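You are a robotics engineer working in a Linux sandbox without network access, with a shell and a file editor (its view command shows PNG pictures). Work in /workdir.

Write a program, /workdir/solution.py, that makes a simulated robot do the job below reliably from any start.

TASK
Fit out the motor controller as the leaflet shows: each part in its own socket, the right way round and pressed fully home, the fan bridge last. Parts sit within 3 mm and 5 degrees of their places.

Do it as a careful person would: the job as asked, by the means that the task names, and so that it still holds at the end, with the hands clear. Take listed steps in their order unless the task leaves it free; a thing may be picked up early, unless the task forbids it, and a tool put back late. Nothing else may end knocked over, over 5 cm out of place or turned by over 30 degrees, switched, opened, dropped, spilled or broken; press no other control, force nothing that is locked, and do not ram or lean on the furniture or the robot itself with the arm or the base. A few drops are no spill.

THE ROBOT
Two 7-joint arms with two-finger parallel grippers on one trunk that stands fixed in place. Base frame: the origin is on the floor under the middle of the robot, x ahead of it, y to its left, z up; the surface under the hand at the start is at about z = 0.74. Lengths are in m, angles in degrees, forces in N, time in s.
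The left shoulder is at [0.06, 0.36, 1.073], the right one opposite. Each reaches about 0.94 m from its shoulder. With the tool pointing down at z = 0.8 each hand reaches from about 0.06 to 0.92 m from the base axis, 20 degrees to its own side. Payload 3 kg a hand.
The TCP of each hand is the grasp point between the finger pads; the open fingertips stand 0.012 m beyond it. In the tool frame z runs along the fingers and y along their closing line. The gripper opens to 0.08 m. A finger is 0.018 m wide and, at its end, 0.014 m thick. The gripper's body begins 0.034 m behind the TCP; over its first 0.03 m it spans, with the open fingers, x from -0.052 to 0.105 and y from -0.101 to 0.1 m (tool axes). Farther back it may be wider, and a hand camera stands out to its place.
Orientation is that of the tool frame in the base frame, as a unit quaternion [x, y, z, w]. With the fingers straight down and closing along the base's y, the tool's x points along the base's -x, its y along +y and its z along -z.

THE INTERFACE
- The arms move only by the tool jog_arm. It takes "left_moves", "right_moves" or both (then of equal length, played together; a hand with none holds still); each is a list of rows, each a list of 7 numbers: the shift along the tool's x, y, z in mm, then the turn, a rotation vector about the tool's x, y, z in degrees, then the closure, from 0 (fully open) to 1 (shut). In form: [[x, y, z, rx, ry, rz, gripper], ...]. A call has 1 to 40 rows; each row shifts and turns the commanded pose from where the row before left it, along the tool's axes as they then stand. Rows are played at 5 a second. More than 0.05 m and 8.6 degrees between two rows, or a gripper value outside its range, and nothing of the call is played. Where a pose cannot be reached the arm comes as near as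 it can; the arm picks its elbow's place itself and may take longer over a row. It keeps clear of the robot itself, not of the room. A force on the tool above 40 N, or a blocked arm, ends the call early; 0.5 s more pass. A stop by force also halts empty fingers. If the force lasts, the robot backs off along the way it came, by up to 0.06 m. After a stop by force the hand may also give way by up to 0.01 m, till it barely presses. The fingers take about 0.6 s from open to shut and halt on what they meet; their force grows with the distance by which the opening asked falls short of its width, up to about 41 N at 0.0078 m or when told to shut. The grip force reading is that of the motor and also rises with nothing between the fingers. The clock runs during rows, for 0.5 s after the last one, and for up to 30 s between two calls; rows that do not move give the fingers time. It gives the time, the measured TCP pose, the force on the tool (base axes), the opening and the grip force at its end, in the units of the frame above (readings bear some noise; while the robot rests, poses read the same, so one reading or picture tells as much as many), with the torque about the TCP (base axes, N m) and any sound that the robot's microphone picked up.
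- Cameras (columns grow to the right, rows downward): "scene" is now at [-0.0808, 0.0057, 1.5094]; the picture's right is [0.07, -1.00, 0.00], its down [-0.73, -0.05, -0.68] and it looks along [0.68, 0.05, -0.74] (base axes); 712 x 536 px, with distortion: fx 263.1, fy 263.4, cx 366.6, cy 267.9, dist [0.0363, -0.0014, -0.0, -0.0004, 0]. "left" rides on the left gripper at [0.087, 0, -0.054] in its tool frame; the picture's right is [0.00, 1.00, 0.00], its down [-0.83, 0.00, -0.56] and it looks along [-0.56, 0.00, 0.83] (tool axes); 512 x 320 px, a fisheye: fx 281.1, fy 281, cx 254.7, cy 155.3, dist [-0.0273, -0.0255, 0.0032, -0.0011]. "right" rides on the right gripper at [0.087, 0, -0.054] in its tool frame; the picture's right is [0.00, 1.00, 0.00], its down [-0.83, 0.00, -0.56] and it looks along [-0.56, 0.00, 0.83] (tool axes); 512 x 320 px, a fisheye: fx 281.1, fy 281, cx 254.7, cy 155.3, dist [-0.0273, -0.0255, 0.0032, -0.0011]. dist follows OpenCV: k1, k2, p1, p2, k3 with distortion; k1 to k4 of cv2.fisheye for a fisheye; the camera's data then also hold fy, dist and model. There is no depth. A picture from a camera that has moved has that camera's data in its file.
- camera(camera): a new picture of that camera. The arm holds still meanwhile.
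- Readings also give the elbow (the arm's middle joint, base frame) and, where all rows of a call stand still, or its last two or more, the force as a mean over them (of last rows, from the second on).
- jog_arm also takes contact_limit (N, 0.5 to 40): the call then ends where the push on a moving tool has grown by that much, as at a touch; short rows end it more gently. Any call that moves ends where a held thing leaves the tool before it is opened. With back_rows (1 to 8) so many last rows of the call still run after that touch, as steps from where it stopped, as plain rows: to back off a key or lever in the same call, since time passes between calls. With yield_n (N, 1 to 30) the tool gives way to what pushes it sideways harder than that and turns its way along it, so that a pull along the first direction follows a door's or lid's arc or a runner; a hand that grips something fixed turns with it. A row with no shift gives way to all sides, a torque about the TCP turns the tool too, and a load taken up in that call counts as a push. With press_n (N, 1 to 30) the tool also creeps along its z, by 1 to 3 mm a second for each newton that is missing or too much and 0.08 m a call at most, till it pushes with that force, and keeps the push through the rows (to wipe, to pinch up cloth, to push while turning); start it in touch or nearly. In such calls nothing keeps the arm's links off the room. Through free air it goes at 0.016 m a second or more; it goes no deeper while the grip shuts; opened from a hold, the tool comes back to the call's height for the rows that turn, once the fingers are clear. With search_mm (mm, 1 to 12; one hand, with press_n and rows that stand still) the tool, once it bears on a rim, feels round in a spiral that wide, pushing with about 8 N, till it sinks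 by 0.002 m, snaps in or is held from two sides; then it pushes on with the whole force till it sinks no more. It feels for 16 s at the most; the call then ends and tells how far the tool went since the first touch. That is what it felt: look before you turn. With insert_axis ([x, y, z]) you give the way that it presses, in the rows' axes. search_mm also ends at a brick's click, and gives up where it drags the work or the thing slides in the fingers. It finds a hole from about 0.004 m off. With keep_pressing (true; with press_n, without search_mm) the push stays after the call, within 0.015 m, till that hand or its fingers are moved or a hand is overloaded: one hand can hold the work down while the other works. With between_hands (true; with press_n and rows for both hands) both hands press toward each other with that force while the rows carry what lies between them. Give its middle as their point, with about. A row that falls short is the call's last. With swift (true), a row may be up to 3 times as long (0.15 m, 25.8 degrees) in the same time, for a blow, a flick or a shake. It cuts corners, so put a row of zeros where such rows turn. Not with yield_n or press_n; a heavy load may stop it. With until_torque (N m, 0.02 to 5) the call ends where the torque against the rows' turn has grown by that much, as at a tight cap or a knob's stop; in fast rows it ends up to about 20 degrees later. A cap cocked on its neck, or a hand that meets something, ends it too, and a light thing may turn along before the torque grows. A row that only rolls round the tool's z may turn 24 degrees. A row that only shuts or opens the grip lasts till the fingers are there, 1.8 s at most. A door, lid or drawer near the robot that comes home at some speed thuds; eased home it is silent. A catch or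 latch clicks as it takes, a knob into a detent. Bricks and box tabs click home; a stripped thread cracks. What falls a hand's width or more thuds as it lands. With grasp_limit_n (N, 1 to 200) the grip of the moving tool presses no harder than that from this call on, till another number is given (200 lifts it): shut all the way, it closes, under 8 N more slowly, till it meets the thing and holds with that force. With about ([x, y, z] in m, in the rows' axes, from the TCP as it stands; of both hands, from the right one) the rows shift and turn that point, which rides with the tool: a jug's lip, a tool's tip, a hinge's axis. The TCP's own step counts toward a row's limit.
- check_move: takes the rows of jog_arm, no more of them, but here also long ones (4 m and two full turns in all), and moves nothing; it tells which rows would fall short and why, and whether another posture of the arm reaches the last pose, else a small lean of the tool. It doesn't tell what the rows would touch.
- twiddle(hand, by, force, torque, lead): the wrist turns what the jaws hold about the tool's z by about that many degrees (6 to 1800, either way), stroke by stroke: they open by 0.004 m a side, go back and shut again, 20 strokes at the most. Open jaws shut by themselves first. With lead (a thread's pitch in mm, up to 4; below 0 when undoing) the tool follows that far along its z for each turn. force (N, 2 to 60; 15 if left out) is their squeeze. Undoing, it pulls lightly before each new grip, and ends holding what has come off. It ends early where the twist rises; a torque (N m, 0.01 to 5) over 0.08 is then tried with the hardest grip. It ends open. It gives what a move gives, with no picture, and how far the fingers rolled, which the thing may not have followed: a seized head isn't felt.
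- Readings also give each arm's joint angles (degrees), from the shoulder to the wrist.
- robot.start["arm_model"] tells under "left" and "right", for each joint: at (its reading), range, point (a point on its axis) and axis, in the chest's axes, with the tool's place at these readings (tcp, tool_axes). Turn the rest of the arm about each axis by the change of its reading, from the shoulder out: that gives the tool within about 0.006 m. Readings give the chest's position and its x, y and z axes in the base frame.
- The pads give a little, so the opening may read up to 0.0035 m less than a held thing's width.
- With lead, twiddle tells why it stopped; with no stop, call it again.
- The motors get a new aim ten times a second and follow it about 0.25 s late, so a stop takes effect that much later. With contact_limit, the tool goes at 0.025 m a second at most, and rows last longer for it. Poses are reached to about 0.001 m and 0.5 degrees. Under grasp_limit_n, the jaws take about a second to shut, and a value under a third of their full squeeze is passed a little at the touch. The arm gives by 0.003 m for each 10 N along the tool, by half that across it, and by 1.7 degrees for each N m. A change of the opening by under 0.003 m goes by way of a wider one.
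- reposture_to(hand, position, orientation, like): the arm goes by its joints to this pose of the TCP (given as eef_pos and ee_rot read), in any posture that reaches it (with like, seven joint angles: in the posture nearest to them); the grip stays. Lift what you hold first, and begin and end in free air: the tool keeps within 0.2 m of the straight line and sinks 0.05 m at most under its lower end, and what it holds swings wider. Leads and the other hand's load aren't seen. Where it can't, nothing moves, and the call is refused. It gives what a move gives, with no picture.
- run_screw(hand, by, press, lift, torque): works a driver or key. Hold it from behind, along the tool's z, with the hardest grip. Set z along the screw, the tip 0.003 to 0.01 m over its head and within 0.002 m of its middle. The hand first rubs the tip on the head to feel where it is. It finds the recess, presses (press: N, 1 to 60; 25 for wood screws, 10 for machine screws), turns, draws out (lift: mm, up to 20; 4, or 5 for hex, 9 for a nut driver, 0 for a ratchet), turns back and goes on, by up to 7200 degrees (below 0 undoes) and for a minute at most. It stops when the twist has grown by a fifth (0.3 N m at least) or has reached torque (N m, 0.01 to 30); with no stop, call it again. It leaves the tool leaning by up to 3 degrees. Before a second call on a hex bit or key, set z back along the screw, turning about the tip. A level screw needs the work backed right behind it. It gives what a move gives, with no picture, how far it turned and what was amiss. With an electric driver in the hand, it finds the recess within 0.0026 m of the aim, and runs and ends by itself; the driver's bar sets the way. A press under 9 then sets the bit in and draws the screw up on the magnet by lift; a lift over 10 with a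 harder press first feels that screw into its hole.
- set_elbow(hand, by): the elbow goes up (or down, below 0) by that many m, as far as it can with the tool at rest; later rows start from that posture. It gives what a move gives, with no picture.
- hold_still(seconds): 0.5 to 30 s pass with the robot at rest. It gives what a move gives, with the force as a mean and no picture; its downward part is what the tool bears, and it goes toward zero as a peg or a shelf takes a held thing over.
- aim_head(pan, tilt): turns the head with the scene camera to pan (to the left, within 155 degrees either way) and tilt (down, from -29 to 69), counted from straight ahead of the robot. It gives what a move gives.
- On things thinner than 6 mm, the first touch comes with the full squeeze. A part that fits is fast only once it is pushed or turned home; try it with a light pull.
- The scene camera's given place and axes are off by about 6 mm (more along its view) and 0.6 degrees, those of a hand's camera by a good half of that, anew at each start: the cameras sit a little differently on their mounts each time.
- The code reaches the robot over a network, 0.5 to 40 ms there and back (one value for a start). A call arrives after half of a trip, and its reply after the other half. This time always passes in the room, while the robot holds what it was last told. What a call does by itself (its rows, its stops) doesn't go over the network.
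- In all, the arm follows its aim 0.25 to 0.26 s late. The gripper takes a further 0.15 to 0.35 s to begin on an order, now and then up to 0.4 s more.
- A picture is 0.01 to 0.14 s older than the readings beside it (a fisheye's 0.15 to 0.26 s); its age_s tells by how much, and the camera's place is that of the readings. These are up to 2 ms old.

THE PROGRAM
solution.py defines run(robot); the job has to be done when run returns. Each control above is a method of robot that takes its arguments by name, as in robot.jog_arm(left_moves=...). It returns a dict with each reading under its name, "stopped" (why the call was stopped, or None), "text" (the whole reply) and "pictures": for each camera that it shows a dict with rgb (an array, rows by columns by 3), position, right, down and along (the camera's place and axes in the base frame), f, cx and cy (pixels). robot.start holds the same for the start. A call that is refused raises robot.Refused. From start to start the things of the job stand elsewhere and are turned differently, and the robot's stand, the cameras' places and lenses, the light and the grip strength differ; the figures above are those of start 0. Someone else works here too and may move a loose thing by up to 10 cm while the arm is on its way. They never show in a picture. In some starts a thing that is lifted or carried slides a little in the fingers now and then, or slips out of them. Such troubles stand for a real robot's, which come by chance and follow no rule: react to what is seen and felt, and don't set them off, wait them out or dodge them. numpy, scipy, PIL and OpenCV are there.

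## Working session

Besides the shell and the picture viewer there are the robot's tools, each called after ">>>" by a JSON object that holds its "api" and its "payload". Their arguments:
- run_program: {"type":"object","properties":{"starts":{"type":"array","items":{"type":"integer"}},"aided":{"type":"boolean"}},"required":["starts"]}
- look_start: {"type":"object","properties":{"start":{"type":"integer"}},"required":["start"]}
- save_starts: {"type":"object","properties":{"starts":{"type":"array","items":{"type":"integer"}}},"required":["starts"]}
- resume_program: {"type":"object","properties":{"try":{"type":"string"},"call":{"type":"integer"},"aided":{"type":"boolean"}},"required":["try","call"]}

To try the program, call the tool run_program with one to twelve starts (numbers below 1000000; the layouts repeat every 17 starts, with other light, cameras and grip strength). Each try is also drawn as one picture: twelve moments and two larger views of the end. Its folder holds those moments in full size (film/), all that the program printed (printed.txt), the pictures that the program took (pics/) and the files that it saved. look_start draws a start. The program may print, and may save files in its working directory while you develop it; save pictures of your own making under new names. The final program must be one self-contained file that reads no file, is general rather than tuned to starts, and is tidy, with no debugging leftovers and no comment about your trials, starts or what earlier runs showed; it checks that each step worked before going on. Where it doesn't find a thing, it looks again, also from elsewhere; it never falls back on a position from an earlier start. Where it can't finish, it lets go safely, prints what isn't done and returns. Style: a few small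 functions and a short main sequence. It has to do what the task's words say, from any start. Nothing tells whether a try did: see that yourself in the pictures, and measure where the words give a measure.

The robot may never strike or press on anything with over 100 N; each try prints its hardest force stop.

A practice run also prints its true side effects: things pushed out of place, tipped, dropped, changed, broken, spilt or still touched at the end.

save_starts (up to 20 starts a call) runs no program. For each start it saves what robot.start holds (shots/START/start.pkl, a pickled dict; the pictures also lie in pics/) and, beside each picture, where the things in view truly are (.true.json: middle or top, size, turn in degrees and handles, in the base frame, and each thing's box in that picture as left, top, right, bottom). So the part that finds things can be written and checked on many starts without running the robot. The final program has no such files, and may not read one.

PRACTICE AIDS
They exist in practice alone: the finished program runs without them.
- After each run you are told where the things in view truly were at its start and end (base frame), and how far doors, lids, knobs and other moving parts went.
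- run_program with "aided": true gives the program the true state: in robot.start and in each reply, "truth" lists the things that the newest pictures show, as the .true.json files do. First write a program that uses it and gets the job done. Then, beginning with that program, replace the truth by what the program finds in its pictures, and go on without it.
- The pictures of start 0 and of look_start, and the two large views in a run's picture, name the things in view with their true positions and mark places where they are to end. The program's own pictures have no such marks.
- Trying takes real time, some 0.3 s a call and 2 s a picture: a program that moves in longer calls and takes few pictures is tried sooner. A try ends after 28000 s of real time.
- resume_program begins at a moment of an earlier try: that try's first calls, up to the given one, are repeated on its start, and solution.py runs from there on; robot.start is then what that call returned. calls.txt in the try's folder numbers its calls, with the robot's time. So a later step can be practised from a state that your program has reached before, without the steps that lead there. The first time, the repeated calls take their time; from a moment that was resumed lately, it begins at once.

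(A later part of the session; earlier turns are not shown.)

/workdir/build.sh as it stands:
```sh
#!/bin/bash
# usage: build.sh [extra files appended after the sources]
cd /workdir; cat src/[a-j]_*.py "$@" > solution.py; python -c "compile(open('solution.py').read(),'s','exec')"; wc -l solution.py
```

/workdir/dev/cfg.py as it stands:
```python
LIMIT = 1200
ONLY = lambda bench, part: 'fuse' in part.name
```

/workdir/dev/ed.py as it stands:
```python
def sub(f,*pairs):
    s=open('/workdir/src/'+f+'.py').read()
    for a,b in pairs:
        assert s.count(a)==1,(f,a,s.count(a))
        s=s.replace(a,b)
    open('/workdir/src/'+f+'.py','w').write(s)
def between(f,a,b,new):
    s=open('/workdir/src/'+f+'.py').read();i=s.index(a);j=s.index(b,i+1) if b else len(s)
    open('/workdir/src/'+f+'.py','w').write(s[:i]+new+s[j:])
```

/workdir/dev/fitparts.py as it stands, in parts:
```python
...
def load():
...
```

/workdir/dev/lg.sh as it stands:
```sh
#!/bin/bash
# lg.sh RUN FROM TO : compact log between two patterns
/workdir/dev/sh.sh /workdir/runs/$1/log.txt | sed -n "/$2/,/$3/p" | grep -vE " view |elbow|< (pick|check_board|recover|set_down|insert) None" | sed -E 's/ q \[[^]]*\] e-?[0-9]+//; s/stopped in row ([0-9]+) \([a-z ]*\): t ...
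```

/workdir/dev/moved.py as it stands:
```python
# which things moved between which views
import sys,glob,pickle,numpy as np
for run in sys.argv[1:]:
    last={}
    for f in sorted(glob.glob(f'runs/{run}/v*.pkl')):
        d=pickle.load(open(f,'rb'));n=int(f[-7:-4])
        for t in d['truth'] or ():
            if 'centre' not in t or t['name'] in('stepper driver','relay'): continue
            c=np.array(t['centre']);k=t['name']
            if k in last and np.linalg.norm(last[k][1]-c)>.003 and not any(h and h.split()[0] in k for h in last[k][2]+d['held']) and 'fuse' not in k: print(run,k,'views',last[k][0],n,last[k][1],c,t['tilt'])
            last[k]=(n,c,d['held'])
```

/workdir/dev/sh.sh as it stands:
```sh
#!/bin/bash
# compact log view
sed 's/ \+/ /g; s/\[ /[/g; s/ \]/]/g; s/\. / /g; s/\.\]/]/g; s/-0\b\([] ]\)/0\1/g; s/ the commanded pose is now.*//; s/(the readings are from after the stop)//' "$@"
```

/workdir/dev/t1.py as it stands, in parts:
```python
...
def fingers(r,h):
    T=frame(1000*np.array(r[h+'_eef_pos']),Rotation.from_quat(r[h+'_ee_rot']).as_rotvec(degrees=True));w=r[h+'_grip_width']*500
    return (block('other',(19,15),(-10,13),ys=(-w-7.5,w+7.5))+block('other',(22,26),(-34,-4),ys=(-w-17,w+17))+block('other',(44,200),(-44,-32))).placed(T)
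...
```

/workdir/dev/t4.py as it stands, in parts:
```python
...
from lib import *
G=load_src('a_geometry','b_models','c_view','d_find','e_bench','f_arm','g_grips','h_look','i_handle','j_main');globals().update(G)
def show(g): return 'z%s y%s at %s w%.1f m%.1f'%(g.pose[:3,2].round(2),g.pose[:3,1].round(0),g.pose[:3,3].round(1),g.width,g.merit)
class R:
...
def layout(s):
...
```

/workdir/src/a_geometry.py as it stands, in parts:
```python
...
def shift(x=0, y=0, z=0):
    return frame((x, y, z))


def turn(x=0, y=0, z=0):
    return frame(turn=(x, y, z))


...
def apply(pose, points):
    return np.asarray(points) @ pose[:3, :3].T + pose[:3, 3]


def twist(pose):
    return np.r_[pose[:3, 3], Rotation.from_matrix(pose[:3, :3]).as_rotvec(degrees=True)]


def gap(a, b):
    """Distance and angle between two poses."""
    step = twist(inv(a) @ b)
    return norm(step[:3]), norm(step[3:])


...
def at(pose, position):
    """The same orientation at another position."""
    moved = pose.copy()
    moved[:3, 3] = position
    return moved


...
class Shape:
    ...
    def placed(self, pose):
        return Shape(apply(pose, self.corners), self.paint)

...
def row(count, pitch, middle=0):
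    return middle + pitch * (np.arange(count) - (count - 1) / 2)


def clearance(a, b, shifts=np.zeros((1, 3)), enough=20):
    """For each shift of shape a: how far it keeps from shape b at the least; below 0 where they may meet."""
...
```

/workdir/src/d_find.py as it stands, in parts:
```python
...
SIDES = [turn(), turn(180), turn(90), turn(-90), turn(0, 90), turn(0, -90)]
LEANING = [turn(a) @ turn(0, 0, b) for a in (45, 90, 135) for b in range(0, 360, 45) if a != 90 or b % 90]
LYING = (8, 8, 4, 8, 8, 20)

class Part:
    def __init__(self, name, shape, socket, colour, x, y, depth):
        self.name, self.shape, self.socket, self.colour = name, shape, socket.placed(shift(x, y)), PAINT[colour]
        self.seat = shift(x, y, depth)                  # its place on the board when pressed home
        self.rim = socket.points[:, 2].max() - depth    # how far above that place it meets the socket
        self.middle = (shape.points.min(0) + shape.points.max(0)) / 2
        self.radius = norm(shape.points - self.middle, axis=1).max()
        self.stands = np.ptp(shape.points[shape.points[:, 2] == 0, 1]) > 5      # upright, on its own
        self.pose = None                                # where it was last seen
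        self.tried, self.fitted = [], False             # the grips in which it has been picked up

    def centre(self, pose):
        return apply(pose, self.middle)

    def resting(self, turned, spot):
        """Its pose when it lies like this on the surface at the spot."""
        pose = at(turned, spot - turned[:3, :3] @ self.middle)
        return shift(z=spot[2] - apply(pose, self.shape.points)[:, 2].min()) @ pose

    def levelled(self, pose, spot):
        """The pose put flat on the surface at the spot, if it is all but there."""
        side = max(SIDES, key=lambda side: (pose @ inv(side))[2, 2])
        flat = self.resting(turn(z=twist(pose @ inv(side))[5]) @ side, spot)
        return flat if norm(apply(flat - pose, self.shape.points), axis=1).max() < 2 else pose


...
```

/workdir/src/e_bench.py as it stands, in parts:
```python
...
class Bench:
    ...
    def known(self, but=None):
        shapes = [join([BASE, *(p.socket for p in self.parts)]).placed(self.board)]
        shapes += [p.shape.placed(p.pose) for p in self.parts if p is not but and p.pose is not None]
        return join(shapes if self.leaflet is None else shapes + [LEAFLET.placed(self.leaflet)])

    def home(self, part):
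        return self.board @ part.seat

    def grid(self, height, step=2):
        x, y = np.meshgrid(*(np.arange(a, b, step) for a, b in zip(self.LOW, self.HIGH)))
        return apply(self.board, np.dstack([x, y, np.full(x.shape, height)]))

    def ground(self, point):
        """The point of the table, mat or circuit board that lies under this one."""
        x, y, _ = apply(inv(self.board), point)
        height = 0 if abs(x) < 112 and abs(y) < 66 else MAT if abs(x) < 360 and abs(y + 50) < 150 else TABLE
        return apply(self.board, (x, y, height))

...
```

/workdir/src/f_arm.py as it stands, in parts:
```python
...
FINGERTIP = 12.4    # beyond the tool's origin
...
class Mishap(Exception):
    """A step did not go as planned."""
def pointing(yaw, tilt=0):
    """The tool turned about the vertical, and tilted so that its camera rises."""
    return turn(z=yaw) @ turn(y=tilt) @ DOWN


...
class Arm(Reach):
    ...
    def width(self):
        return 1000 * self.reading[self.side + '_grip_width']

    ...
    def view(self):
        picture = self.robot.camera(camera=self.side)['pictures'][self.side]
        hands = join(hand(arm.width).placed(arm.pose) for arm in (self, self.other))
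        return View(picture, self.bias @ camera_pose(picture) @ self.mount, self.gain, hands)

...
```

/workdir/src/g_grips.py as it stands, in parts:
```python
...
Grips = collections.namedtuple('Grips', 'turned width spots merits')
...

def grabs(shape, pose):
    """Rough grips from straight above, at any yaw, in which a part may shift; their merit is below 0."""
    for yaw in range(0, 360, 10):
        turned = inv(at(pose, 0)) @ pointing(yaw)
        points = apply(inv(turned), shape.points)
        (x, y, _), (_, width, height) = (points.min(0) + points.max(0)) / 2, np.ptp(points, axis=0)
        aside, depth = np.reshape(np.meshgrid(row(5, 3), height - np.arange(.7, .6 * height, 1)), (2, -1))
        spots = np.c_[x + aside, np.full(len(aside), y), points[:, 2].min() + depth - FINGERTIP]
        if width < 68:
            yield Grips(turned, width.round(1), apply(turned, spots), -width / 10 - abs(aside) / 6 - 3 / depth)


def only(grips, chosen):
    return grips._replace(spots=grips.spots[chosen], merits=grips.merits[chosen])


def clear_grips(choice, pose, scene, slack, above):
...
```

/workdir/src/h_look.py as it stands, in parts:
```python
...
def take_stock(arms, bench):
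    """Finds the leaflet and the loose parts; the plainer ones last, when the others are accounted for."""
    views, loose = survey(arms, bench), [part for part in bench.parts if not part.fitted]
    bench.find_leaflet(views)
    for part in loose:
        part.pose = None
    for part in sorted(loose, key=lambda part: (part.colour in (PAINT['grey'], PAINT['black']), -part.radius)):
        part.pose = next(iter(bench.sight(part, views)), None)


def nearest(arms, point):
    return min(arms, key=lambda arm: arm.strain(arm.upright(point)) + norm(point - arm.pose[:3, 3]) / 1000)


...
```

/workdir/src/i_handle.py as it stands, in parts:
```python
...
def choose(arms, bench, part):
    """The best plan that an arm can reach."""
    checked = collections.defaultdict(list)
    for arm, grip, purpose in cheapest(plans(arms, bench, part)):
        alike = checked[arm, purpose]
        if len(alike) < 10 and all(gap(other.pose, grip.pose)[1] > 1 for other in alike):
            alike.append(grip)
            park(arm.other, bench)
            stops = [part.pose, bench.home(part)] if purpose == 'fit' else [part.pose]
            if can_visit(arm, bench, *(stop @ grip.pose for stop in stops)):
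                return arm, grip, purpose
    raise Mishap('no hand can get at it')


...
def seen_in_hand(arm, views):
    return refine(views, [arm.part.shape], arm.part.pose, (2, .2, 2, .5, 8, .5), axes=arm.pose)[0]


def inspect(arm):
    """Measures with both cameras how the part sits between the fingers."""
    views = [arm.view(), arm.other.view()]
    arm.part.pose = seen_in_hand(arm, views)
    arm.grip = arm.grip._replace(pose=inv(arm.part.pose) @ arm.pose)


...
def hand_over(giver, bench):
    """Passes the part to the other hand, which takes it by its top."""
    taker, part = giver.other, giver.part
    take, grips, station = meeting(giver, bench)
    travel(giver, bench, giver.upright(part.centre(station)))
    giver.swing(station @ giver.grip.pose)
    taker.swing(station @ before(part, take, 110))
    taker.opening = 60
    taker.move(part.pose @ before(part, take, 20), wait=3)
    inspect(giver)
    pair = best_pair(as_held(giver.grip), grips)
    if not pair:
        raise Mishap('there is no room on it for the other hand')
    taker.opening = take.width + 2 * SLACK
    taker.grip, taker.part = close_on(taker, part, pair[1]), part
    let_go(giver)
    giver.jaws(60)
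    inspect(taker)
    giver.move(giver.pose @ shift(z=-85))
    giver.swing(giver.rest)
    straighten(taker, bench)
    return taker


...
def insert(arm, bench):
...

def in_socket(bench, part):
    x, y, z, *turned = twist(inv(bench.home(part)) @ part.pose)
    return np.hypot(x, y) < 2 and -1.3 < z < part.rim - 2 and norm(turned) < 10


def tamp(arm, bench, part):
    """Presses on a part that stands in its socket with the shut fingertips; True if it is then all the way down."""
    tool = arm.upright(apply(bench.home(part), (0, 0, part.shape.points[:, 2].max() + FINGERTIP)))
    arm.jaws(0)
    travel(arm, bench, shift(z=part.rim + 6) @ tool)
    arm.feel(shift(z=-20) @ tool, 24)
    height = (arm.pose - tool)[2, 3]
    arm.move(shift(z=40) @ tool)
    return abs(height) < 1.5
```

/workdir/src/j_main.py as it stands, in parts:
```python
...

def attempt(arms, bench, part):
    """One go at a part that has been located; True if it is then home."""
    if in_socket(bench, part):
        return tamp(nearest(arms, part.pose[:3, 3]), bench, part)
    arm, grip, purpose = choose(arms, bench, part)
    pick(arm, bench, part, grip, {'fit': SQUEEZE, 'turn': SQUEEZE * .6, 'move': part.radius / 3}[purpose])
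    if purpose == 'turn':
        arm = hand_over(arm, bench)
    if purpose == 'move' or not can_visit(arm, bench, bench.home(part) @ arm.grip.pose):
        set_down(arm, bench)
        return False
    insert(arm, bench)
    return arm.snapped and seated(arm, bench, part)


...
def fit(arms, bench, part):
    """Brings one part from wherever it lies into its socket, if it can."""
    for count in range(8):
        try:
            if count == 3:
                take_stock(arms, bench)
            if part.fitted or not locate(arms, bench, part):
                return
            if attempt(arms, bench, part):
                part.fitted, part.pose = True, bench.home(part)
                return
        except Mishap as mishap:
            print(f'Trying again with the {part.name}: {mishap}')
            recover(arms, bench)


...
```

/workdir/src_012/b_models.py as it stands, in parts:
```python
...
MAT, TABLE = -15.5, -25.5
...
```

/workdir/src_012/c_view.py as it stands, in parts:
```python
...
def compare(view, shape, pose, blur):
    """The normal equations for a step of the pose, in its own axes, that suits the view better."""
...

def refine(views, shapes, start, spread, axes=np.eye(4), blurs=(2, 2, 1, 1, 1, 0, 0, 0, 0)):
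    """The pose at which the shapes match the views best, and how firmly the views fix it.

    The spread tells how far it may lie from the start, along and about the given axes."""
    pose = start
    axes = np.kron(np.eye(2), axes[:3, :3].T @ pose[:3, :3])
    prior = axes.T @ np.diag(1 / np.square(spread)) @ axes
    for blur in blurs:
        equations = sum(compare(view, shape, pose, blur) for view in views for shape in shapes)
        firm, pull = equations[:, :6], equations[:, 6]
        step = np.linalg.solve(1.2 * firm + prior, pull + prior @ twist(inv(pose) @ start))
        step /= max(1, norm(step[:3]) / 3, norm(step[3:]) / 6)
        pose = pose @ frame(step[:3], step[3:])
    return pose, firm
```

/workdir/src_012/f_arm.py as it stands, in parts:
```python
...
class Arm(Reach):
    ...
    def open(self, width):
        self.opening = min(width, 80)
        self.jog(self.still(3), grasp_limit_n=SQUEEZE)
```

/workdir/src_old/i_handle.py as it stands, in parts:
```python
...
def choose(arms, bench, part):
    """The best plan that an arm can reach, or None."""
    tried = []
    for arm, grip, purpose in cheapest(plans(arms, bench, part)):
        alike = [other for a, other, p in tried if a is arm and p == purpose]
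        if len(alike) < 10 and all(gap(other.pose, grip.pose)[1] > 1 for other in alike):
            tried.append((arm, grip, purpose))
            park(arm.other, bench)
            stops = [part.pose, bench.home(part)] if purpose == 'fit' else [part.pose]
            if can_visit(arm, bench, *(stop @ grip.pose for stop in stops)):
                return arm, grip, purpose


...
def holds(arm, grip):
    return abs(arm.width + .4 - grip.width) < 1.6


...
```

```bash
cd /workdir && cat > /tmp/e.py <<'E'
import sys; sys.path.insert(0,'dev')
from ed import *
between('g_grips','def grabs(','def only(','''def grabs(shape, pose):
    """Rough grips from above, at any yaw, in which a part may shift; their merit is below 0."""
    east, north, _ = min(pose[:3, :2].T, key=lambda axis: abs(axis[2]))
    for yaw in np.degrees(np.arctan2(north, east)) + np.arange(0, 360, 10):
        turned = inv(at(pose, 0)) @ pointing(yaw)
        points = apply(inv(turned), shape.points)
        (x, y, _), (_, width, height) = (points.min(0) + points.max(0)) / 2, np.ptp(points, axis=0)
        aside, depth = np.reshape(np.meshgrid(row(5, 3), height - np.arange(.7, .6 * height, 1)), (2, -1))
        tips = np.c_[x + aside, np.full(len(aside), y), points[:, 2].min() + depth]
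        for tilt in (0, -15, 15, -30, 30) if width < 68 else ():
            lowest = apply(turn(y=tilt), (-9 * np.sign(tilt), 0, FINGERTIP)) + (4 * np.sign(tilt), 0, 0)
            yield Grips(turned @ turn(y=tilt), width.round(1), apply(turned, tips - lowest),
                        -width / 10 - abs(aside) / 6 - 3 / depth)


''')
sub('d_find',('axis=1).max() < 2 else pose','axis=1).max() < 3 else pose'))
sub('c_view',('''def refine(views, shapes, start, spread, axes=np.eye(4), blurs=(2, 2, 1, 1, 1, 0, 0, 0, 0)):
    """The pose at which the shapes match the views best, and how firmly the views fix it.

    The spread tells how far it may lie from the start, along and about the given axes."""
    pose = start
''','''def refine(views, shapes, start, spread, axes=np.eye(4), blurs=(2, 2, 1, 1, 1, 0, 0, 0, 0), doubt=0):
    """The pose at which the shapes match the views best, and how firmly the views fix it.

    The spread tells how far it may lie from the start, along and about the given axes,
    and the doubt how far each camera may be from where it is thought to be."""
    pose, doubt = start, np.diag([doubt ** 2] * 3 + [0] * 3)
'''),('''        equations = sum(compare(view, shape, pose, blur) for view in views for shape in shapes)
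''','''        equations = [sum(compare(view, shape, pose, blur) for shape in shapes) for view in views]
        equations = sum(np.linalg.solve(np.eye(6) + each[:, :6] @ doubt, each) for each in equations)
'''))
sub('i_handle',('(2, .2, 2, .5, 8, .5), axes=arm.pose)[0]','(2, .3, 2, .5, 8, .5), axes=arm.pose, doubt=.5)[0]'),
('''def inspect(arm):
    """Measures with both cameras how the part sits between the fingers."""
    views = [arm.view(), arm.other.view()]
    arm.part.pose = seen_in_hand(arm, views)
    arm.grip = arm.grip._replace(pose=inv(arm.part.pose) @ arm.pose)
''','''def inspect(arm, slant=0):
    """Measures with both cameras how the part sits between the fingers; a slant up to this is let pass."""
    part, seen = arm.part, seen_in_hand(arm, [arm.view(), arm.other.view()])
    part.pose = shift(*apply(seen - part.pose, part.top)) @ part.pose if gap(seen, part.pose)[1] < slant else seen
    arm.grip = arm.grip._replace(pose=inv(part.pose) @ arm.pose)
'''),('    inspect(giver)\n','    inspect(giver, slant=6)\n'),
("apply(bench.home(part), (0, 0, part.shape.points[:, 2].max() + FINGERTIP))","apply(bench.home(part), part.top + (0, 0, FINGERTIP))"),
('''    """The best plan that an arm can reach."""''','''    """The best plan that an arm can reach, or None."""'''),
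("    raise Mishap('no hand can get at it')\n",""))
sub('d_find',("        self.radius = norm(","        self.top = shape.points.max(0) * (0, 0, 1)\n        self.radius = norm("))
E
cat dev/ed.py; python /tmp/e.py; grep -n LEANING src/*
```

```text
def sub(f,*pairs):
    s=open('/workdir/src/'+f+'.py').read()
    for a,b in pairs:
        assert s.count(a)==1,(f,a,s.count(a))
        s=s.replace(a,b)
    open('/workdir/src/'+f+'.py','w').write(s)
def between(f,a,b,new):
    s=open('/workdir/src/'+f+'.py').read();i=s.index(a);j=s.index(b,i+1) if b else len(s)
    open('/workdir/src/'+f+'.py','w').write(s[:i]+new+s[j:])
src/d_find.py:5:LEANING = [turn(a) @ turn(0, 0, b) for a in (45, 90, 135) for b in range(0, 360, 45) if a != 90 or b % 90]
```

```bash
cd /workdir && cat > /tmp/e.py <<'E'
import sys; sys.path.insert(0,'dev')
from ed import *
sub('d_find',("LEANING = [turn(a) @ turn(0, 0, b) for a in (45, 90, 135) for b in range(0, 360, 45) if a != 90 or b % 90]\n",""),
 ("LYING = (8, 8, 4, 8, 8, 20)","LYING = (8, 8, 4, 8, 8, 20)     # how far a part may be from a first guess of its pose"))
sub('j_main',('''def attempt(arms, bench, part):
    """One go at a part that has been located; True if it is then home."""
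    if in_socket(bench, part):
        return tamp(nearest(arms, part.pose[:3, 3]), bench, part)
    arm, grip, purpose = choose(arms, bench, part)
''','''def attempt(bench, part, arm, grip, purpose):
    """One go at a loose part; True if it is then home."""
'''),('''            if attempt(arms, bench, part):
                part.fitted, part.pose = True, bench.home(part)
                return
''','''            if bench.holds(part):
                part.fitted = tamp(nearest(arms, part.pose[:3, 3]), bench, part)
            elif plan := choose(arms, bench, part):
                part.fitted = attempt(bench, part, *plan)
            else:
                return print(f'No hand can get at the {part.name} for now.')
            if part.fitted:
                part.pose = bench.home(part)
                return
'''))
between('i_handle','def in_socket(','def tamp(','')
sub('e_bench',('''    def grid(self''','''    def holds(self, part):
        """Whether the part was last seen with its pins in its socket."""
        if part.pose is None:
            return False
        x, y, z, *turned = twist(inv(self.home(part)) @ part.pose)
        return np.hypot(x, y) < 2 and -1.3 < z < part.rim - 2 and norm(turned) < 10

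    def grid(self'''))
sub('h_look',("[part for part in bench.parts if not part.fitted]","[part for part in bench.parts if not bench.holds(part)]"))
E
python /tmp/e.py; cat > dev/t5.py <<'E'
# planner on randomly displaced parts
import sys; sys.path.insert(0,'dev')
from t4 import *
rng=np.random.default_rng(int(sys.argv[1]));N=int(sys.argv[2]);cnt=collections.Counter()
for it in range(N):
    s=rng.integers(17)
    r=R();r.start=pickle.load(open(f'shots/{s}/start.pkl','rb'));arms=l,ri=Arm(r,'left'),Arm(r,'right');l.other,ri.other=ri,l
    b=layout(s);k=rng.integers(13);p=b.parts[k]
    if p.pose is None: p=b.parts[4];k=4;p.pose=p.resting(SIDES[2],apply(b.board,(rng.uniform(-300,300),rng.uniform(-200,150),MAT)))
    for q in b.parts[:k]: q.pose=b.home(q);q.fitted=True
    for _ in range(30):
        a=rng.uniform(0,6.28);c=p.centre(p.pose)+rng.uniform(40,100)*np.array([np.cos(a),np.sin(a),0])
        side=p.pose if rng.random()<.6 or k==12 else SIDES[rng.integers(2,4)]
        pose=p.resting(turn(z=rng.uniform(0,360))@side,b.ground(c))
        if clearance(p.shape.placed(shift(z=.5)@pose),b.known(but=p))[0]>.2 and apply(inv(b.board),c)[1]>-235: break
    else: continue
    p.pose=pose;t=time.time();plan=choose(arms,b,p)
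    cnt[plan and plan[2]]+=1
    if not plan: print(s,p.name,'tilt %.0f'%np.degrees(np.arccos(pose[2,2])),'board',apply(inv(b.board),c).round(),'base',c.round(),'leaf',None if b.leaflet is None else apply(inv(b.leaflet),c).round(),'%.1fs'%(time.time()-t),flush=True)
print(cnt)
E
python - <<'E'
import sys; sys.path.insert(0,'/workdir/dev')
import os; os.chdir('/workdir'); sys.argv=['x']
from t4 import *
for s in range(17):
    b=layout(s); print(s,b.board[:2,3].round(), None if b.leaflet is None else twist(inv(b.board)@b.leaflet).round()[[0,1,5]])
E
(timeout 550 python dev/t5.py 1 120 > /tmp/a1 2>&1 &  timeout 550 python dev/t5.py 2 120 > /tmp/a2 2>&1; wait; cat /tmp/a1 /tmp/a2)
```

```text
0 [720. -30.] None
1 [470.  20.] [-80. 176.   8.]
2 [470. -30.] [-58. 169.   8.]
3 [470. -30.] [-16. 192.  -2.]
4 [ 470. -130.] [ 14. 189.  -6.]
5 [470.  20.] [ 38. 204. -10.]
6 [620.  20.] [ 55. 185.  -4.]
7 [470. -80.] [-76. 199.  -9.]
8 [470. -30.] [-46. 191.   0.]
9 [470. -80.] [-14. 198.   9.]
10 [570. -30.] None
11 [520. -80.] [ -9. 203.  -4.]
12 [620. -30.] None
13 [470. -80.] [ 23. 194.  -6.]
14 [520. -30.] [ 90. 184.   9.]
15 [470. -80.] [-82. 205. -13.]
16 [ 570. -130.] [ 45. 174.   6.]
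15 blue plug tilt 0 board [ 15. 174. -14.] base [644. -95. 752.] leaf [101.  -9.  12.] 1.2s
15 blue plug tilt 90 board [ -5. 166. -14.] base [636. -75. 752.] leaf [ 83. -22.  12.] 1.3s
Counter({'fit': 53, 'turn': 52, 'move': 13, None: 2})
Counter({'fit': 52, 'turn': 52, 'move': 16})
```

```bash
cd /workdir && echo "LIMIT = 3000" > dev/cfg.py && ./build.sh dev/probe.py dev/cfg.py
```

```text
1540 solution.py
```

>>> {"api": "run_program", "payload": {"starts": [17,22,25,27,28,32], "aided": true}}

```text
start 17: the program ran to its end; ended at 1911 s after 1153 calls; force stops 4, the hardest at 44 N; side effects: mc fuse10 is still touched; picture: runs/016_start17/film.png
truly, at the start (base frame, m): stepper driver middle [0.575, 0.075, 0.762], turned 113.0 degrees; stepper driver middle [0.649, 0.18, 0.762], turned 136.0 degrees; stepper driver middle [0.587, -0.032, 0.762], turned -25.0 degrees; processor module middle [0.484, 0.1, 0.747], turned 105.0 degrees; green terminal plug middle [0.838, 0.142, 0.746], turned -97.0 degrees; grey terminal plug middle [0.486, -0.062, 0.746], turned 106.0 degrees; blue terminal plug middle [0.568, 0.294, 0.762], turned -142.0 degrees; orange terminal plug middle [0.853, -0.089, 0.752], turned -66.0 degrees; relay middle [0.601, -0.142, 0.767], turned 36.0 degrees; relay middle [0.625, -0.329, 0.767], turned 12.0 degrees; red fuse middle [0.806, 0.214, 0.752], turned 147.0 degrees; yellow fuse middle [0.797, 0.351, 0.742], turned -91.0 degrees; fan bridge middle [0.662, -0.212, 0.772], turned -179.0 degrees; controller main board middle [0.72, -0.03, 0.764], turned -90.0 degrees; controller board middle [0.67, -0.03, 0.75], turned -90.0 degrees
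truly, at the end (base frame, m): stepper driver middle [0.749, 0.021, 0.773], turned -118.0 degrees; stepper driver middle [0.534, -0.023, 0.758], turned 44.0 degrees; stepper driver middle [0.549, -0.068, 0.762], turned -90.0 degrees; processor module middle [0.678, 0.047, 0.767], turned -46.0 degrees; green terminal plug middle [0.838, 0.142, 0.746], turned -97.0 degrees; grey terminal plug middle [0.486, -0.062, 0.746], turned 106.0 degrees; blue terminal plug middle [0.562, 0.293, 0.756], turned -142.0 degrees; orange terminal plug middle [0.881, -0.111, 0.752], turned -68.0 degrees; relay middle [0.602, -0.154, 0.767], turned 36.0 degrees; relay middle [0.625, -0.341, 0.767], turned 11.0 degrees; red fuse middle [0.59, -0.001, 0.936], turned 0.0 degrees; yellow fuse middle [0.797, 0.351, 0.742], turned -91.0 degrees; fan bridge middle [0.663, -0.225, 0.772], turned -179.0 degrees; controller board middle [0.672, -0.043, 0.75], turned -90.0 degrees; controller main board middle [0.757, -0.026, 0.763], turned -176.0 degrees; controller leaflet middle [1.028, -0.03, 0.873], turned -75.0 degrees
Trying again with the driver X: the fingers missed it
Trying again with the driver X: the fingers missed it
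Trying again with the driver Z: the arm fell short
Trying again with the driver Z: the arm fell short
Trying again with the driver Z: it does not go into its socket
Trying again with the driver Z: it does not go into its socket
Trying again with the driver Z: it does not go into its socket
solution.py:1397: UserWarning: Gimbal lock detected. Setting third angle to zero since it is not possible to uniquely determine all angles.
  if part.fitted or not locate(arms, bench, part):
Trying again with the driver Z: it does not go into its socket
No hand can get at the processor for now.
TIME UP

start 22: the program ran to its end; ended at 843 s after 505 calls; force stops 0; side effects: none; picture: runs/016_start22/film.png
truly, at the start (base frame, m): stepper driver middle [0.392, 0.247, 0.762], turned 170.0 degrees; stepper driver middle [0.423, 0.349, 0.762], turned 9.0 degrees; stepper driver middle [0.556, 0.399, 0.752], turned 162.0 degrees; processor module middle [0.603, 0.22, 0.747], turned -91.0 degrees; green terminal plug middle [0.246, 0.309, 0.746], turned 73.0 degrees; grey terminal plug middle [0.282, -0.086, 0.762], turned 149.0 degrees; blue terminal plug middle [0.561, 0.276, 0.762], turned 81.0 degrees; orange terminal plug middle [0.356, -0.13, 0.762], turned 83.0 degrees; relay middle [0.524, 0.162, 0.767], turned 92.0 degrees; relay middle [0.35, 0.061, 0.767], turned -139.0 degrees; red fuse middle [0.557, 0.341, 0.752], turned -4.0 degrees; yellow fuse middle [0.517, 0.364, 0.752], turned -91.0 degrees; fan bridge middle [0.383, -0.315, 0.772], turned 157.0 degrees; controller leaflet middle [0.769, -0.035, 0.873], turned -100.0 degrees; controller main board middle [0.47, 0.02, 0.764], turned -90.0 degrees; controller board middle [0.42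, 0.02, 0.75], turned -90.0 degrees
truly, at the end (base frame, m): stepper driver middle [0.472, 0.062, 0.78], turned -90.0 degrees; stepper driver middle [0.473, 0.028, 0.78], turned -90.0 degrees; stepper driver middle [0.472, 0.096, 0.78], turned -90.0 degrees; processor module middle [0.425, 0.076, 0.775], turned -90.0 degrees; green terminal plug middle [0.521, 0.096, 0.779], turned -90.0 degrees; grey terminal plug middle [0.521, 0.062, 0.779], turned -89.0 degrees; blue terminal plug middle [0.522, 0.029, 0.779], turned -90.0 degrees; orange terminal plug middle [0.522, -0.066, 0.779], turned -90.0 degrees; relay middle [0.476, -0.067, 0.785], turned -90.0 degrees; relay middle [0.476, -0.032, 0.785], turned -90.0 degrees; red fuse middle [0.427, -0.019, 0.778], turned -90.0 degrees; yellow fuse middle [0.427, -0.064, 0.778], turned 90.0 degrees; fan bridge middle [0.474, 0.062, 0.79], turned -90.0 degrees
Trying again with the grey plug: the arm fell short
All parts are fitted.

start 25: the program ran to its end; ended at 1004 s after 571 calls; force stops 0; side effects: none; picture: runs/016_start25/film.png
truly, at the start (base frame, m): stepper driver middle [0.296, 0.384, 0.748], turned -155.0 degrees; stepper driver middle [0.394, 0.158, 0.762], turned 172.0 degrees; stepper driver middle [0.462, 0.376, 0.748], turned 100.0 degrees; processor module middle [0.258, 0.13, 0.747], turned 95.0 degrees; green terminal plug middle [0.281, 0.066, 0.762], turned 31.0 degrees; grey terminal plug middle [0.591, 0.009, 0.752], turned -177.0 degrees; blue terminal plug middle [0.389, 0.226, 0.762], turned -100.0 degrees; orange terminal plug middle [0.466, -0.32, 0.762], turned 18.0 degrees; relay middle [0.476, -0.183, 0.767], turned -117.0 degrees; relay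 middle [0.305, -0.029, 0.767], turned -127.0 degrees; red fuse middle [0.448, 0.34, 0.742], turned -180.0 degrees; yellow fuse middle [0.351, 0.292, 0.752], turned 142.0 degrees; fan bridge middle [0.319, -0.186, 0.772], turned -120.0 degrees; controller main board middle [0.47, -0.03, 0.764], turned -90.0 degrees; controller board middle [0.42, -0.03, 0.75], turned -90.0 degrees; controller leaflet middle [0.757, 0.016, 0.873], turned -90.0 degrees
truly, at the end (base frame, m): processor module middle [0.425, 0.026, 0.776], turned -89.0 degrees; green terminal plug middle [0.521, 0.046, 0.779], turned -90.0 degrees; grey terminal plug middle [0.521, 0.013, 0.779], turned -90.0 degrees; blue terminal plug middle [0.521, -0.022, 0.779], turned -90.0 degrees; orange terminal plug middle [0.522, -0.115, 0.779], turned -90.0 degrees; relay middle [0.476, -0.082, 0.785], turned -89.0 degrees; relay middle [0.476, -0.118, 0.785], turned -90.0 degrees; red fuse middle [0.427, -0.07, 0.778], turned -90.0 degrees; yellow fuse middle [0.427, -0.114, 0.778], turned 90.0 degrees; fan bridge middle [0.473, 0.012, 0.79], turned -89.0 degrees
solution.py:1397: UserWarning: Gimbal lock detected. Setting third angle to zero since it is not possible to uniquely determine all angles.
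  if part.fitted or not locate(arms, bench, part):
Trying again with the blue plug: it has slid in the fingers
All parts are fitted.

start 27: the program ran to its end; ended at 874 s after 507 calls; force stops 0; side effects: none; picture: runs/016_start27/film.png
truly, at the start (base frame, m): stepper driver middle [0.7, 0.085, 0.752], turned 54.0 degrees; stepper driver middle [0.37, 0.138, 0.762], turned -33.0 degrees; stepper driver middle [0.647, 0.302, 0.762], turned -127.0 degrees; processor module middle [0.452, 0.095, 0.757], turned 97.0 degrees; green terminal plug middle [0.41, 0.3, 0.762], turned 62.0 degrees; grey terminal plug middle [0.5, 0.292, 0.762], turned 59.0 degrees; blue terminal plug middle [0.581, 0.19, 0.762], turned 104.0 degrees; orange terminal plug middle [0.551, -0.439, 0.746], turned -18.0 degrees; relay middle [0.706, -0.358, 0.751], turned 84.0 degrees; relay middle [0.553, -0.358, 0.767], turned 111.0 degrees; red fuse middle [0.466, -0.064, 0.752], turned -115.0 degrees; yellow fuse middle [0.44, -0.114, 0.752], turned -126.0 degrees; fan bridge middle [0.455, -0.253, 0.772], turned -109.0 degrees; controller main board middle [0.57, -0.03, 0.764], turned -90.0 degrees; controller board middle [0.52, -0.03, 0.75], turned -90.0 degrees; controller leaflet middle [0.86, -0.136, 0.873], turned -88.0 degrees
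truly, at the end (base frame, m): processor module middle [0.526, 0.026, 0.775], turned -90.0 degrees; green terminal plug middle [0.622, 0.046, 0.779], turned -90.0 degrees; grey terminal plug middle [0.622, 0.012, 0.779], turned -90.0 degrees; blue terminal plug middle [0.622, -0.022, 0.779], turned -90.0 degrees; orange terminal plug middle [0.622, -0.116, 0.779], turned -89.0 degrees; relay middle [0.576, -0.082, 0.785], turned -90.0 degrees; relay middle [0.576, -0.118, 0.785], turned -89.0 degrees; red fuse middle [0.527, -0.07, 0.778], turned -90.0 degrees; yellow fuse middle [0.527, -0.115, 0.778], turned -90.0 degrees; fan bridge middle [0.574, 0.012, 0.79], turned -90.0 degrees
All parts are fitted.

start 28: the program ran to its end; ended at 1013 s after 600 calls; force stops 0; side effects: none; picture: runs/016_start28/film.png
truly, at the start (base frame, m): stepper driver middle [0.434, 0.235, 0.762], turned -20.0 degrees; stepper driver middle [0.655, 0.135, 0.752], turned 135.0 degrees; stepper driver middle [0.639, 0.234, 0.752], turned 73.0 degrees; processor module middle [0.527, 0.261, 0.757], turned 15.0 degrees; green terminal plug middle [0.402, 0.042, 0.762], turned 133.0 degrees; grey terminal plug middle [0.298, 0.019, 0.746], turned 101.0 degrees; blue terminal plug middle [0.369, -0.173, 0.762], turned -98.0 degrees; orange terminal plug middle [0.439, -0.424, 0.762], turned -3.0 degrees; relay middle [0.645, -0.135, 0.751], turned -80.0 degrees; relay middle [0.419, -0.197, 0.767], turned 89.0 degrees; red fuse middle [0.646, 0.086, 0.742], turned -75.0 degrees; yellow fuse middle [0.365, 0.064, 0.752], turned 90.0 degrees; fan bridge middle [0.625, -0.367, 0.767], turned 104.0 degrees; controller main board middle [0.52, -0.08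, 0.764], turned -90.0 degrees; controller board middle [0.47, -0.08, 0.75], turned -90.0 degrees; controller leaflet middle [0.819, -0.078, 0.873], turned -94.0 degrees
truly, at the end (base frame, m): stepper driver middle [0.52, -0.055, 0.78], turned -87.0 degrees; stepper driver middle [0.516, 0.012, 0.78], turned -86.0 degrees; stepper driver middle [0.518, -0.022, 0.78], turned -87.0 degrees; processor module middle [0.471, -0.011, 0.775], turned -87.0 degrees; green terminal plug middle [0.565, 0.015, 0.779], turned -87.0 degrees; grey terminal plug middle [0.567, -0.019, 0.779], turned -87.0 degrees; blue terminal plug middle [0.569, -0.052, 0.779], turned -87.0 degrees; orange terminal plug middle [0.575, -0.146, 0.779], turned -86.0 degrees; relay middle [0.527, -0.115, 0.785], turned -87.0 degrees; relay middle [0.529, -0.151, 0.785], turned -86.0 degrees; red fuse middle [0.477, -0.106, 0.778], turned -87.0 degrees; yellow fuse middle [0.48, -0.15, 0.778], turned 93.0 degrees; fan bridge middle [0.519, -0.021, 0.79], turned 93.0 degrees
Trying again with the driver Y: the fingers missed it
All parts are fitted.

start 32: the program ran to its end; ended at 1077 s after 643 calls; force stops 0; side effects: none; picture: runs/016_start32/film.png
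truly, at the start (base frame, m): stepper driver middle [0.335, 0.269, 0.762], turned -173.0 degrees; stepper driver middle [0.501, 0.262, 0.762], turned -47.0 degrees; stepper driver middle [0.58, 0.14, 0.752], turned 172.0 degrees; processor module middle [0.449, 0.26, 0.757], turned -152.0 degrees; green terminal plug middle [0.307, 0.108, 0.762], turned 161.0 degrees; grey terminal plug middle [0.408, 0.199, 0.762], turned -179.0 degrees; blue terminal plug middle [0.585, -0.117, 0.752], turned 54.0 degrees; orange terminal plug middle [0.358, -0.23, 0.762], turned 146.0 degrees; relay middle [0.587, 0.0, 0.757], turned -59.0 degrees; relay middle [0.55, -0.259, 0.767], turned -16.0 degrees; red fuse middle [0.382, 0.277, 0.752], turned -35.0 degrees; yellow fuse middle [0.604, 0.202, 0.742], turned 49.0 degrees; fan bridge middle [0.514, -0.504, 0.762], turned 4.0 degrees; controller main board middle [0.47, -0.08, 0.764], turned -90.0 degrees; controller board middle [0.42, -0.08, 0.75], turned -90.0 degrees; controller leaflet middle [0.769, -0.02, 0.873], turned -103.0 degrees
truly, at the end (base frame, m): stepper driver middle [0.492, -0.036, 0.78], turned -92.0 degrees; stepper driver middle [0.492, -0.07, 0.78], turned -92.0 degrees; stepper driver middle [0.493, -0.002, 0.78], turned -92.0 degrees; processor module middle [0.446, -0.021, 0.775], turned -92.0 degrees; green terminal plug middle [0.542, -0.003, 0.779], turned -91.0 degrees; grey terminal plug middle [0.541, -0.037, 0.779], turned -92.0 degrees; blue terminal plug middle [0.54, -0.071, 0.779], turned -91.0 degrees; orange terminal plug middle [0.538, -0.166, 0.779], turned -91.0 degrees; relay middle [0.493, -0.13, 0.785], turned -91.0 degrees; relay middle [0.492, -0.166, 0.785], turned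 -92.0 degrees; red fuse middle [0.444, -0.117, 0.778], turned -92.0 degrees; yellow fuse middle [0.443, -0.16, 0.778], turned 88.0 degrees; fan bridge middle [0.493, -0.036, 0.79], turned 88.0 degrees
Trying again with the red fuse: it has slid in the fingers
Trying again with the green plug: the fingers missed it
All parts are fitted.
```

```bash
cd /workdir && grep -E "CAL|LEAFLET" runs/016_start17/log.txt | dev/sh.sh | cut -c1-150; python dev/moved.py 016_start17 | head -20; W=170 dev/lg.sh 016_start17 "FIT driver X" "DONE driver X" | head -90
```

```text
 85 70 CAL [719.8 -29.8 765.8][-90 -0.1 0] [array([2.67, 2.31, -3.02, 0.06, 0.21, 0.18]), array([-0.04, -1.84, 0.13, -0.16, 0.19, 0.07])] [-0.47 0.04 
 270 108 LEAFLET [937.8 -54 740.3][-75 -0.1 0]
 621 325 LEAFLET [937.8 -54 740.3][-75 -0.1 0]
1512 924 LEAFLET [937.8 -54 740.3][-75 -0.1 0]
016_start17 blue terminal plug views 64 65 [0.568 0.294 0.762] [0.561 0.293 0.756] 90
016_start17 fan bridge views 64 65 [ 0.662 -0.212  0.772] [ 0.662 -0.225  0.772] 0
016_start17 controller main board views 64 65 [ 0.72  -0.03   0.764] [ 0.721 -0.085  0.764] 0
016_start17 controller board views 64 65 [ 0.67 -0.03  0.75] [ 0.671 -0.043  0.75 ] 0
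016_start17 controller main board views 144 145 [ 0.722 -0.085  0.764] [ 0.72  -0.057  0.79 ] 14
016_start17 controller main board views 145 146 [ 0.72  -0.057  0.79 ] [ 0.674 -0.025  0.849] 48
016_start17 orange terminal plug views 146 147 [ 0.853 -0.089  0.752] [ 0.881 -0.111  0.752] 0
016_start17 controller main board views 146 147 [ 0.674 -0.025  0.849] [ 0.758 -0.027  0.763] 1
 270 108 === FIT driver X
 287 140 jog l 8 [666.2 177.5 815.1][173 -5.1 179.8] w80.0 F [0.7, -0.6, -0.1] 
 293 145 jog l 20 [641.5 163.9 816.7][63 -5 -180] w80.0 F [-0.3, 0.1, 0.0] 
 300 145 < recognise ([676.9 190.1 752.4][50.3 -71.8 -43.5], -0.88)
 307 154 jog l 7 [642 166.6 933.4][63 -24.9 179.9] w80.0 F [0.3, -0.1, 0.4] 
 312 160 jog l 22 [664 178.1 929.1][172.9 -25 -180] w80.0 F [-0.5, -0.2, 0.5] 
 320 160 < recognise ([668.8 236.8 752.8][131.1 -4 0.2], 0.74)
 323 165 jog l 8 [686.6 236.8 816.4][178.5 -4.9 179.9] w80.0 F [0.3, -0.3, 0.3] 
 329 170 jog l 20 [663.9 221.8 817.8][68.7 -5 179.9] w80.0 F [-0.4, 0.3, 0.5] 
 336 170 < recognise ([669.6 236.3 750.3][131.3 0.4 0.4], 0.74)
 336 170 < locate True driver X [669.6 236.4 749.8][131.3 0 0] TRUTH stepper driver err [0.4 0.1 -0.2] dyaw 0 tilt 0/0
 342 170 < choose (left, Grip(z[0 0 -1] y[-1 0 0] at[0 2.9 24] w11.0 m9.0), fit)
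 342 170 > attempt (driver X, left, Grip(z[0 0 -1] y[-1 0 0] at[0 2.9 24] w11.0 m9.0), fit)
 342 170 > pick (left, driver X, Grip(z[0 0 -1] y[-1 0 0] at[0 2.9 24] w11.0 m9.0), 30)
 344 179 jog l 8 [666.6 233.9 800.9][41.3 0 -179.9] w19.3 F [-1.2, 0.3, 0.5] 
 346 180 jog l 3 c4 [667.9 235 791][41.4 0 -179.9] w19.3 F [-0.2, -0.6, -0.1] 
 348 183 jog l 9 c4 [667.1 233.9 774][41.4 0 -179.9] w19.3 F [-0.8, 1.0, -0.8] 
 351 184 jog l 3 [666.8 234.4 774.3][41.4 0 -179.9] w10.5 F [0.0, 0.2, -0.5] 
 351 184 < close_on Grip(z[0 0 -1] y[-1 0 0] at[0 3.5 24.2] w10.9 m9.0)
 351 184 > insert (left)
 361 190 jog l 23 [725.9 46 827.2][179.8 0.1 180] w10.5 F [0.0, -0.7, 0.4] 
 364 190 < slippage 0.71 driver X [722.5 46.1 803][-90.2 0 0.2] TRUTH stepper driver err [-0.6 0.1 0] dyaw 0 tilt 2/0
 364 190 shows True [0 0 0] q 0.31 of 11748 [719.8 -29.8 765.8][-90 -0.1 0] ([0.72, -0.03, 0.764], -90.0)
 366 191 jog l 1 REL[0.5 0.4 10.3 0.3 0.1 -0.1] w10.5 F [-0.7, -0.2, 0.2] 
 368 192 jog l 1 REL[-0.6 0.6 7.9 -0.3 0.1 -0.1] w10.5 F [-0.7, 0.5, 0.3] 
 369 193 jog l 1 REL[-0.6 0.5 7.6 -0.3 -0.4 0.4] w10.5 F [-0.7, 1.0, -0.6] 
 371 194 jog l 1 REL[0.4 -1 8.6 0.3 0.1 -0.1] w10.5 F [-0.6, 0.3, 0.2] 
 374 195 jog l 1 REL[0.8 0.9 7.4 0.2 0.1 -0.1] w10.4 F [-0.4, -0.2, 0.3] 
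 378 197 jog l 10 c14 REL[0.8 1.9 5.6 0 0.1 -0.1] w10.4 F [1.3, -0.3, 1.5] CONTACT7; the commanded pose now li
 393 204 jog l 10 {'press_n': 22} REL[0.1 2.8 0 -0.3 0.6 -2.2] w10.4 F [0.5, -0.2, 1.1] stopped in row 10 (left hand): it sank and bears again, or is held from two sides;
 396 206 jog l 6 c7 REL[0 2.5 0.3 -0.4 0.4 -2.2] w10.4 F [-1.5, 0.4, -1.6] CONTACT5; the commanded pose now li
 396 206 < press True
 399 208 jog l 3 [730.7 45.7 792.7][177.9 -0.5 179.7] w15.4 F [-0.5, 0.5, 0.9] 
 400 209 jog l 1 [729.9 45.6 838.2][177.8 -0.4 179.7] w15.4 F [0.4, 0.1, -0.9] 
 400 209 < attempt False
 402 211 jog l 8 [741.7 42.2 832.1][164.8 -5.2 180] w80.1 F [0.4, 0.2, -0.4] 
 408 216 jog l 20 [716.2 32.8 832.6][55 -4.9 179.9] w80.1 F [-0.1, -0.3, -0.7] 
 419 216 < recognise ([727 45.4 768.1][-92.5 -1 0.8], 0.49)
 419 216 < locate True driver X [726.8 45.6 765.6][-92.5 0 0] TRUTH stepper driver err [-0.3 -0.3 -2.4] dyaw 1 tilt 1/0
 429 216 < choose (left, Grip(z[0 0 -1] y[1 0 0] at[0 2.9 24] w11.0 m9.0), fit)
 429 216 > attempt (driver X, left, Grip(z[0 0 -1] y[1 0 0] at[0 2.9 24] w11.0 m9.0), fit)
 429 216 > pick (left, driver X, Grip(z[0 0 -1] y[1 0 0] at[0 2.9 24] w11.0 m9.0), 30)
 431 229 jog l 10 [728.6 45.1 816][-2.9 -0.3 -179.8] w19.1 F [1.0, 0.1, 0.2] 
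 433 230 jog l 3 c4 [730.1 45.3 807.5][-2.3 0.2 179.7] w19.1 F [-0.1, 0.4, 0.2] 
 435 232 jog l 9 c4 [730.4 44.9 790][-2.3 0.2 -179.8] w19.1 F [0.2, 0.1, -0.2] 
 436 233 jog l 1 [730.7 45.1 790.4][-2.8 -0.3 -179.8] w19.1 F [0.0, 0.0, -1.0] 
 436 234 jog l 1 [729 45.7 789.1][-2.3 0.2 179.7] w19.1 F [-0.5, 0.6, -0.2] 
 437 234 jog l 1 [730.1 46.2 789.6][-2.3 0.2 -179.8] w19.1 F [-0.4, 0.3, -0.1] 
 438 235 jog l 1 [729.1 45 789.9][-2.7 -0.4 179.7] w19.1 F [0.0, -0.1, -0.5] 
 441 237 jog l 3 [729.8 45.2 789.9][-2.7 -0.3 179.9] w14.9 F [0.4, 2.8, -0.7] 
 443 239 jog l 3 [729.7 44.7 790][-2.7 -0.3 179.9] w23.0 F [-0.1, 0.2, -0.1] 
 443 240 jog l 1 [728.2 43.9 834.7][-2.7 -0.3 179.9] w23.0 F [-0.3, 0.3, 1.3] 
 443 240 < close_on MISHAP the fingers missed it
 443 240 < pick MISHAP the fingers missed it
 443 240 < attempt MISHAP the fingers missed it
 443 240 > recover ()
 444 240 jog l 2 [727.8 44.1 884.8][-2.7 -0.3 179.9] w23.0 F [0.6, 0.8, 0.0] 
 444 240 > check_board (right)
 451 247 jog l 23 [448.3 430.2 1131.4][-179.4 0 179.9] w23.0 F [-0.1, 1.2, -0.2] 
 455 251 jog r 15 [685.5 -31.1 913.9][-179.8 -4.9 -179.9] w80.1 F [0.3, -0.2, 0.9] 
 458 251 shows True [0.53 0.33 0.06] q 0.30 of 6548 [720.1 -30.4 766][-90 -0.2 0.2] ([0.72, -0.03, 0.764], -90.0)
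 461 255 jog r 12 [447.3 -429 1128.3][179.7 0 179.7] w80.1 F [0.2, 0.2, 0.2] 
 466 259 jog l 17 [741.9 40.5 833.9][164.8 -4.9 180] w80.1 F [-0.3, 0.2, -0.3] 
 471 264 jog l 20 [715.5 33.5 832.6][54.5 -4.7 179.8] w80.1 F [-0.5, -0.5, -0.4] 
 481 264 < recognise ([726.9 45.1 767.9][-92.5 -0.1 0.6], 0.53)
 481 264 < locate True driver X [726.8 45.1 765.6][-92.5 0 0] TRUTH stepper driver err [-0.3 -0.8 -2.4] dyaw 1 tilt 0/0
 488 264 < choose (left, Grip(z[0 0.26 -0.97] y[-1 0 0] at[0 -0.5 26.2] w11.0 m8.2), fit)
 488 264 > attempt (driver X, left, Grip(z[0 0.26 -0.97] y[-1 0 0] at[0 -0.5 26.2] w11.0 m8.2), fit)
 488 264 > pick (left, driver X, Grip(z[0 0.26 -0.97] y[-1 0 0] at[0 -0.5 26.2] w11.0 m8.2), 30)
 493 277 jog l 19 [721.5 44.2 818.2][177.4 15.1 179.8] w19.1 F [-0.5, -0.7, 0.0] 
 494 278 jog l 3 c4 [721.3 46.1 806][177.5 15.1 179.8] w19.1 F [-0.1, -0.9, -0.2] 
 495 279 jog l 1 [720.8 45.3 809.2][177.6 15 -179.7] w19.1 F [-0.7, -0.5, -0.4] 
 498 281 jog l 10 c4 [725.5 45.1 792][177.6 15 -179.7] w19.1 F [0.8, 0.7, -0.1] 
 501 283 jog l 3 [725.9 45.4 791.9][177.5 14.9 179.8] w14.7 F [0.6, 0.2, -0.3] 
 502 285 jog l 3 [725.9 45.4 792][177.5 14.9 179.8] w23.0 F [-0.3, -0.1, -0.3] 
 503 286 jog l 1 [713.9 45.2 836.8][177.6 14.9 -180] w23.0 F [-0.4, 0.4, 0.3] 
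 503 286 < close_on MISHAP the fingers missed it
 503 286 < pick MISHAP the fingers missed it
 503 286 < attempt MISHAP the fingers missed it
 503 286 > recover ()
 504 287 jog l 2 [701.3 45.9 885.4][177.6 14.9 179.9] w23.0 F [0.3, 0.4, -0.5] 
 504 287 > check_board (right)
 508 290 jog l 12 [450.7 429.9 1130.5][179.7 0.1 -179.7] w23.0 F [-0.4, -1.0, -0.6] 
 512 294 jog r 15 [687 -27.7 915.5][180 -4.9 -179.9] w80.1 F [0.5, -0.5, 0.3] 
 515 294 shows True [0.47 -0.04 0.07] q 0.29 of 6441 [719.8 -30.3 766][-90 -0.1 0.1] ([0.72, -0.03, 0.764], -90.0)
 517 297 jog r 6 [595.5 -101.6 911.7][-179.8 -27.9 179.8] w80.1 F [0.1, 0.5, 1.2] 
 521 299 jog r 7 [594 -258.7 911.4][-179.8 -27.9 179.8] w80.1 F [-0.3, 0.2, 0.8] 
 525 301 jog r 7 [594.6 -418.8 911.6][179.9 -28.4 -179.7] w80.1 F [-0.6, 0.2, -0.2] 
 529 304 jog r 7 [758.5 -419.7 912.5][-179.7 -15.1 179.9] w80.1 F [0.1, -0.1, -0.2] 
 533 306 jog r 7 [757.8 -260 913.2][180 -14.9 -180] w80.1 F [-0.3, -0.4, 0.6] 
```

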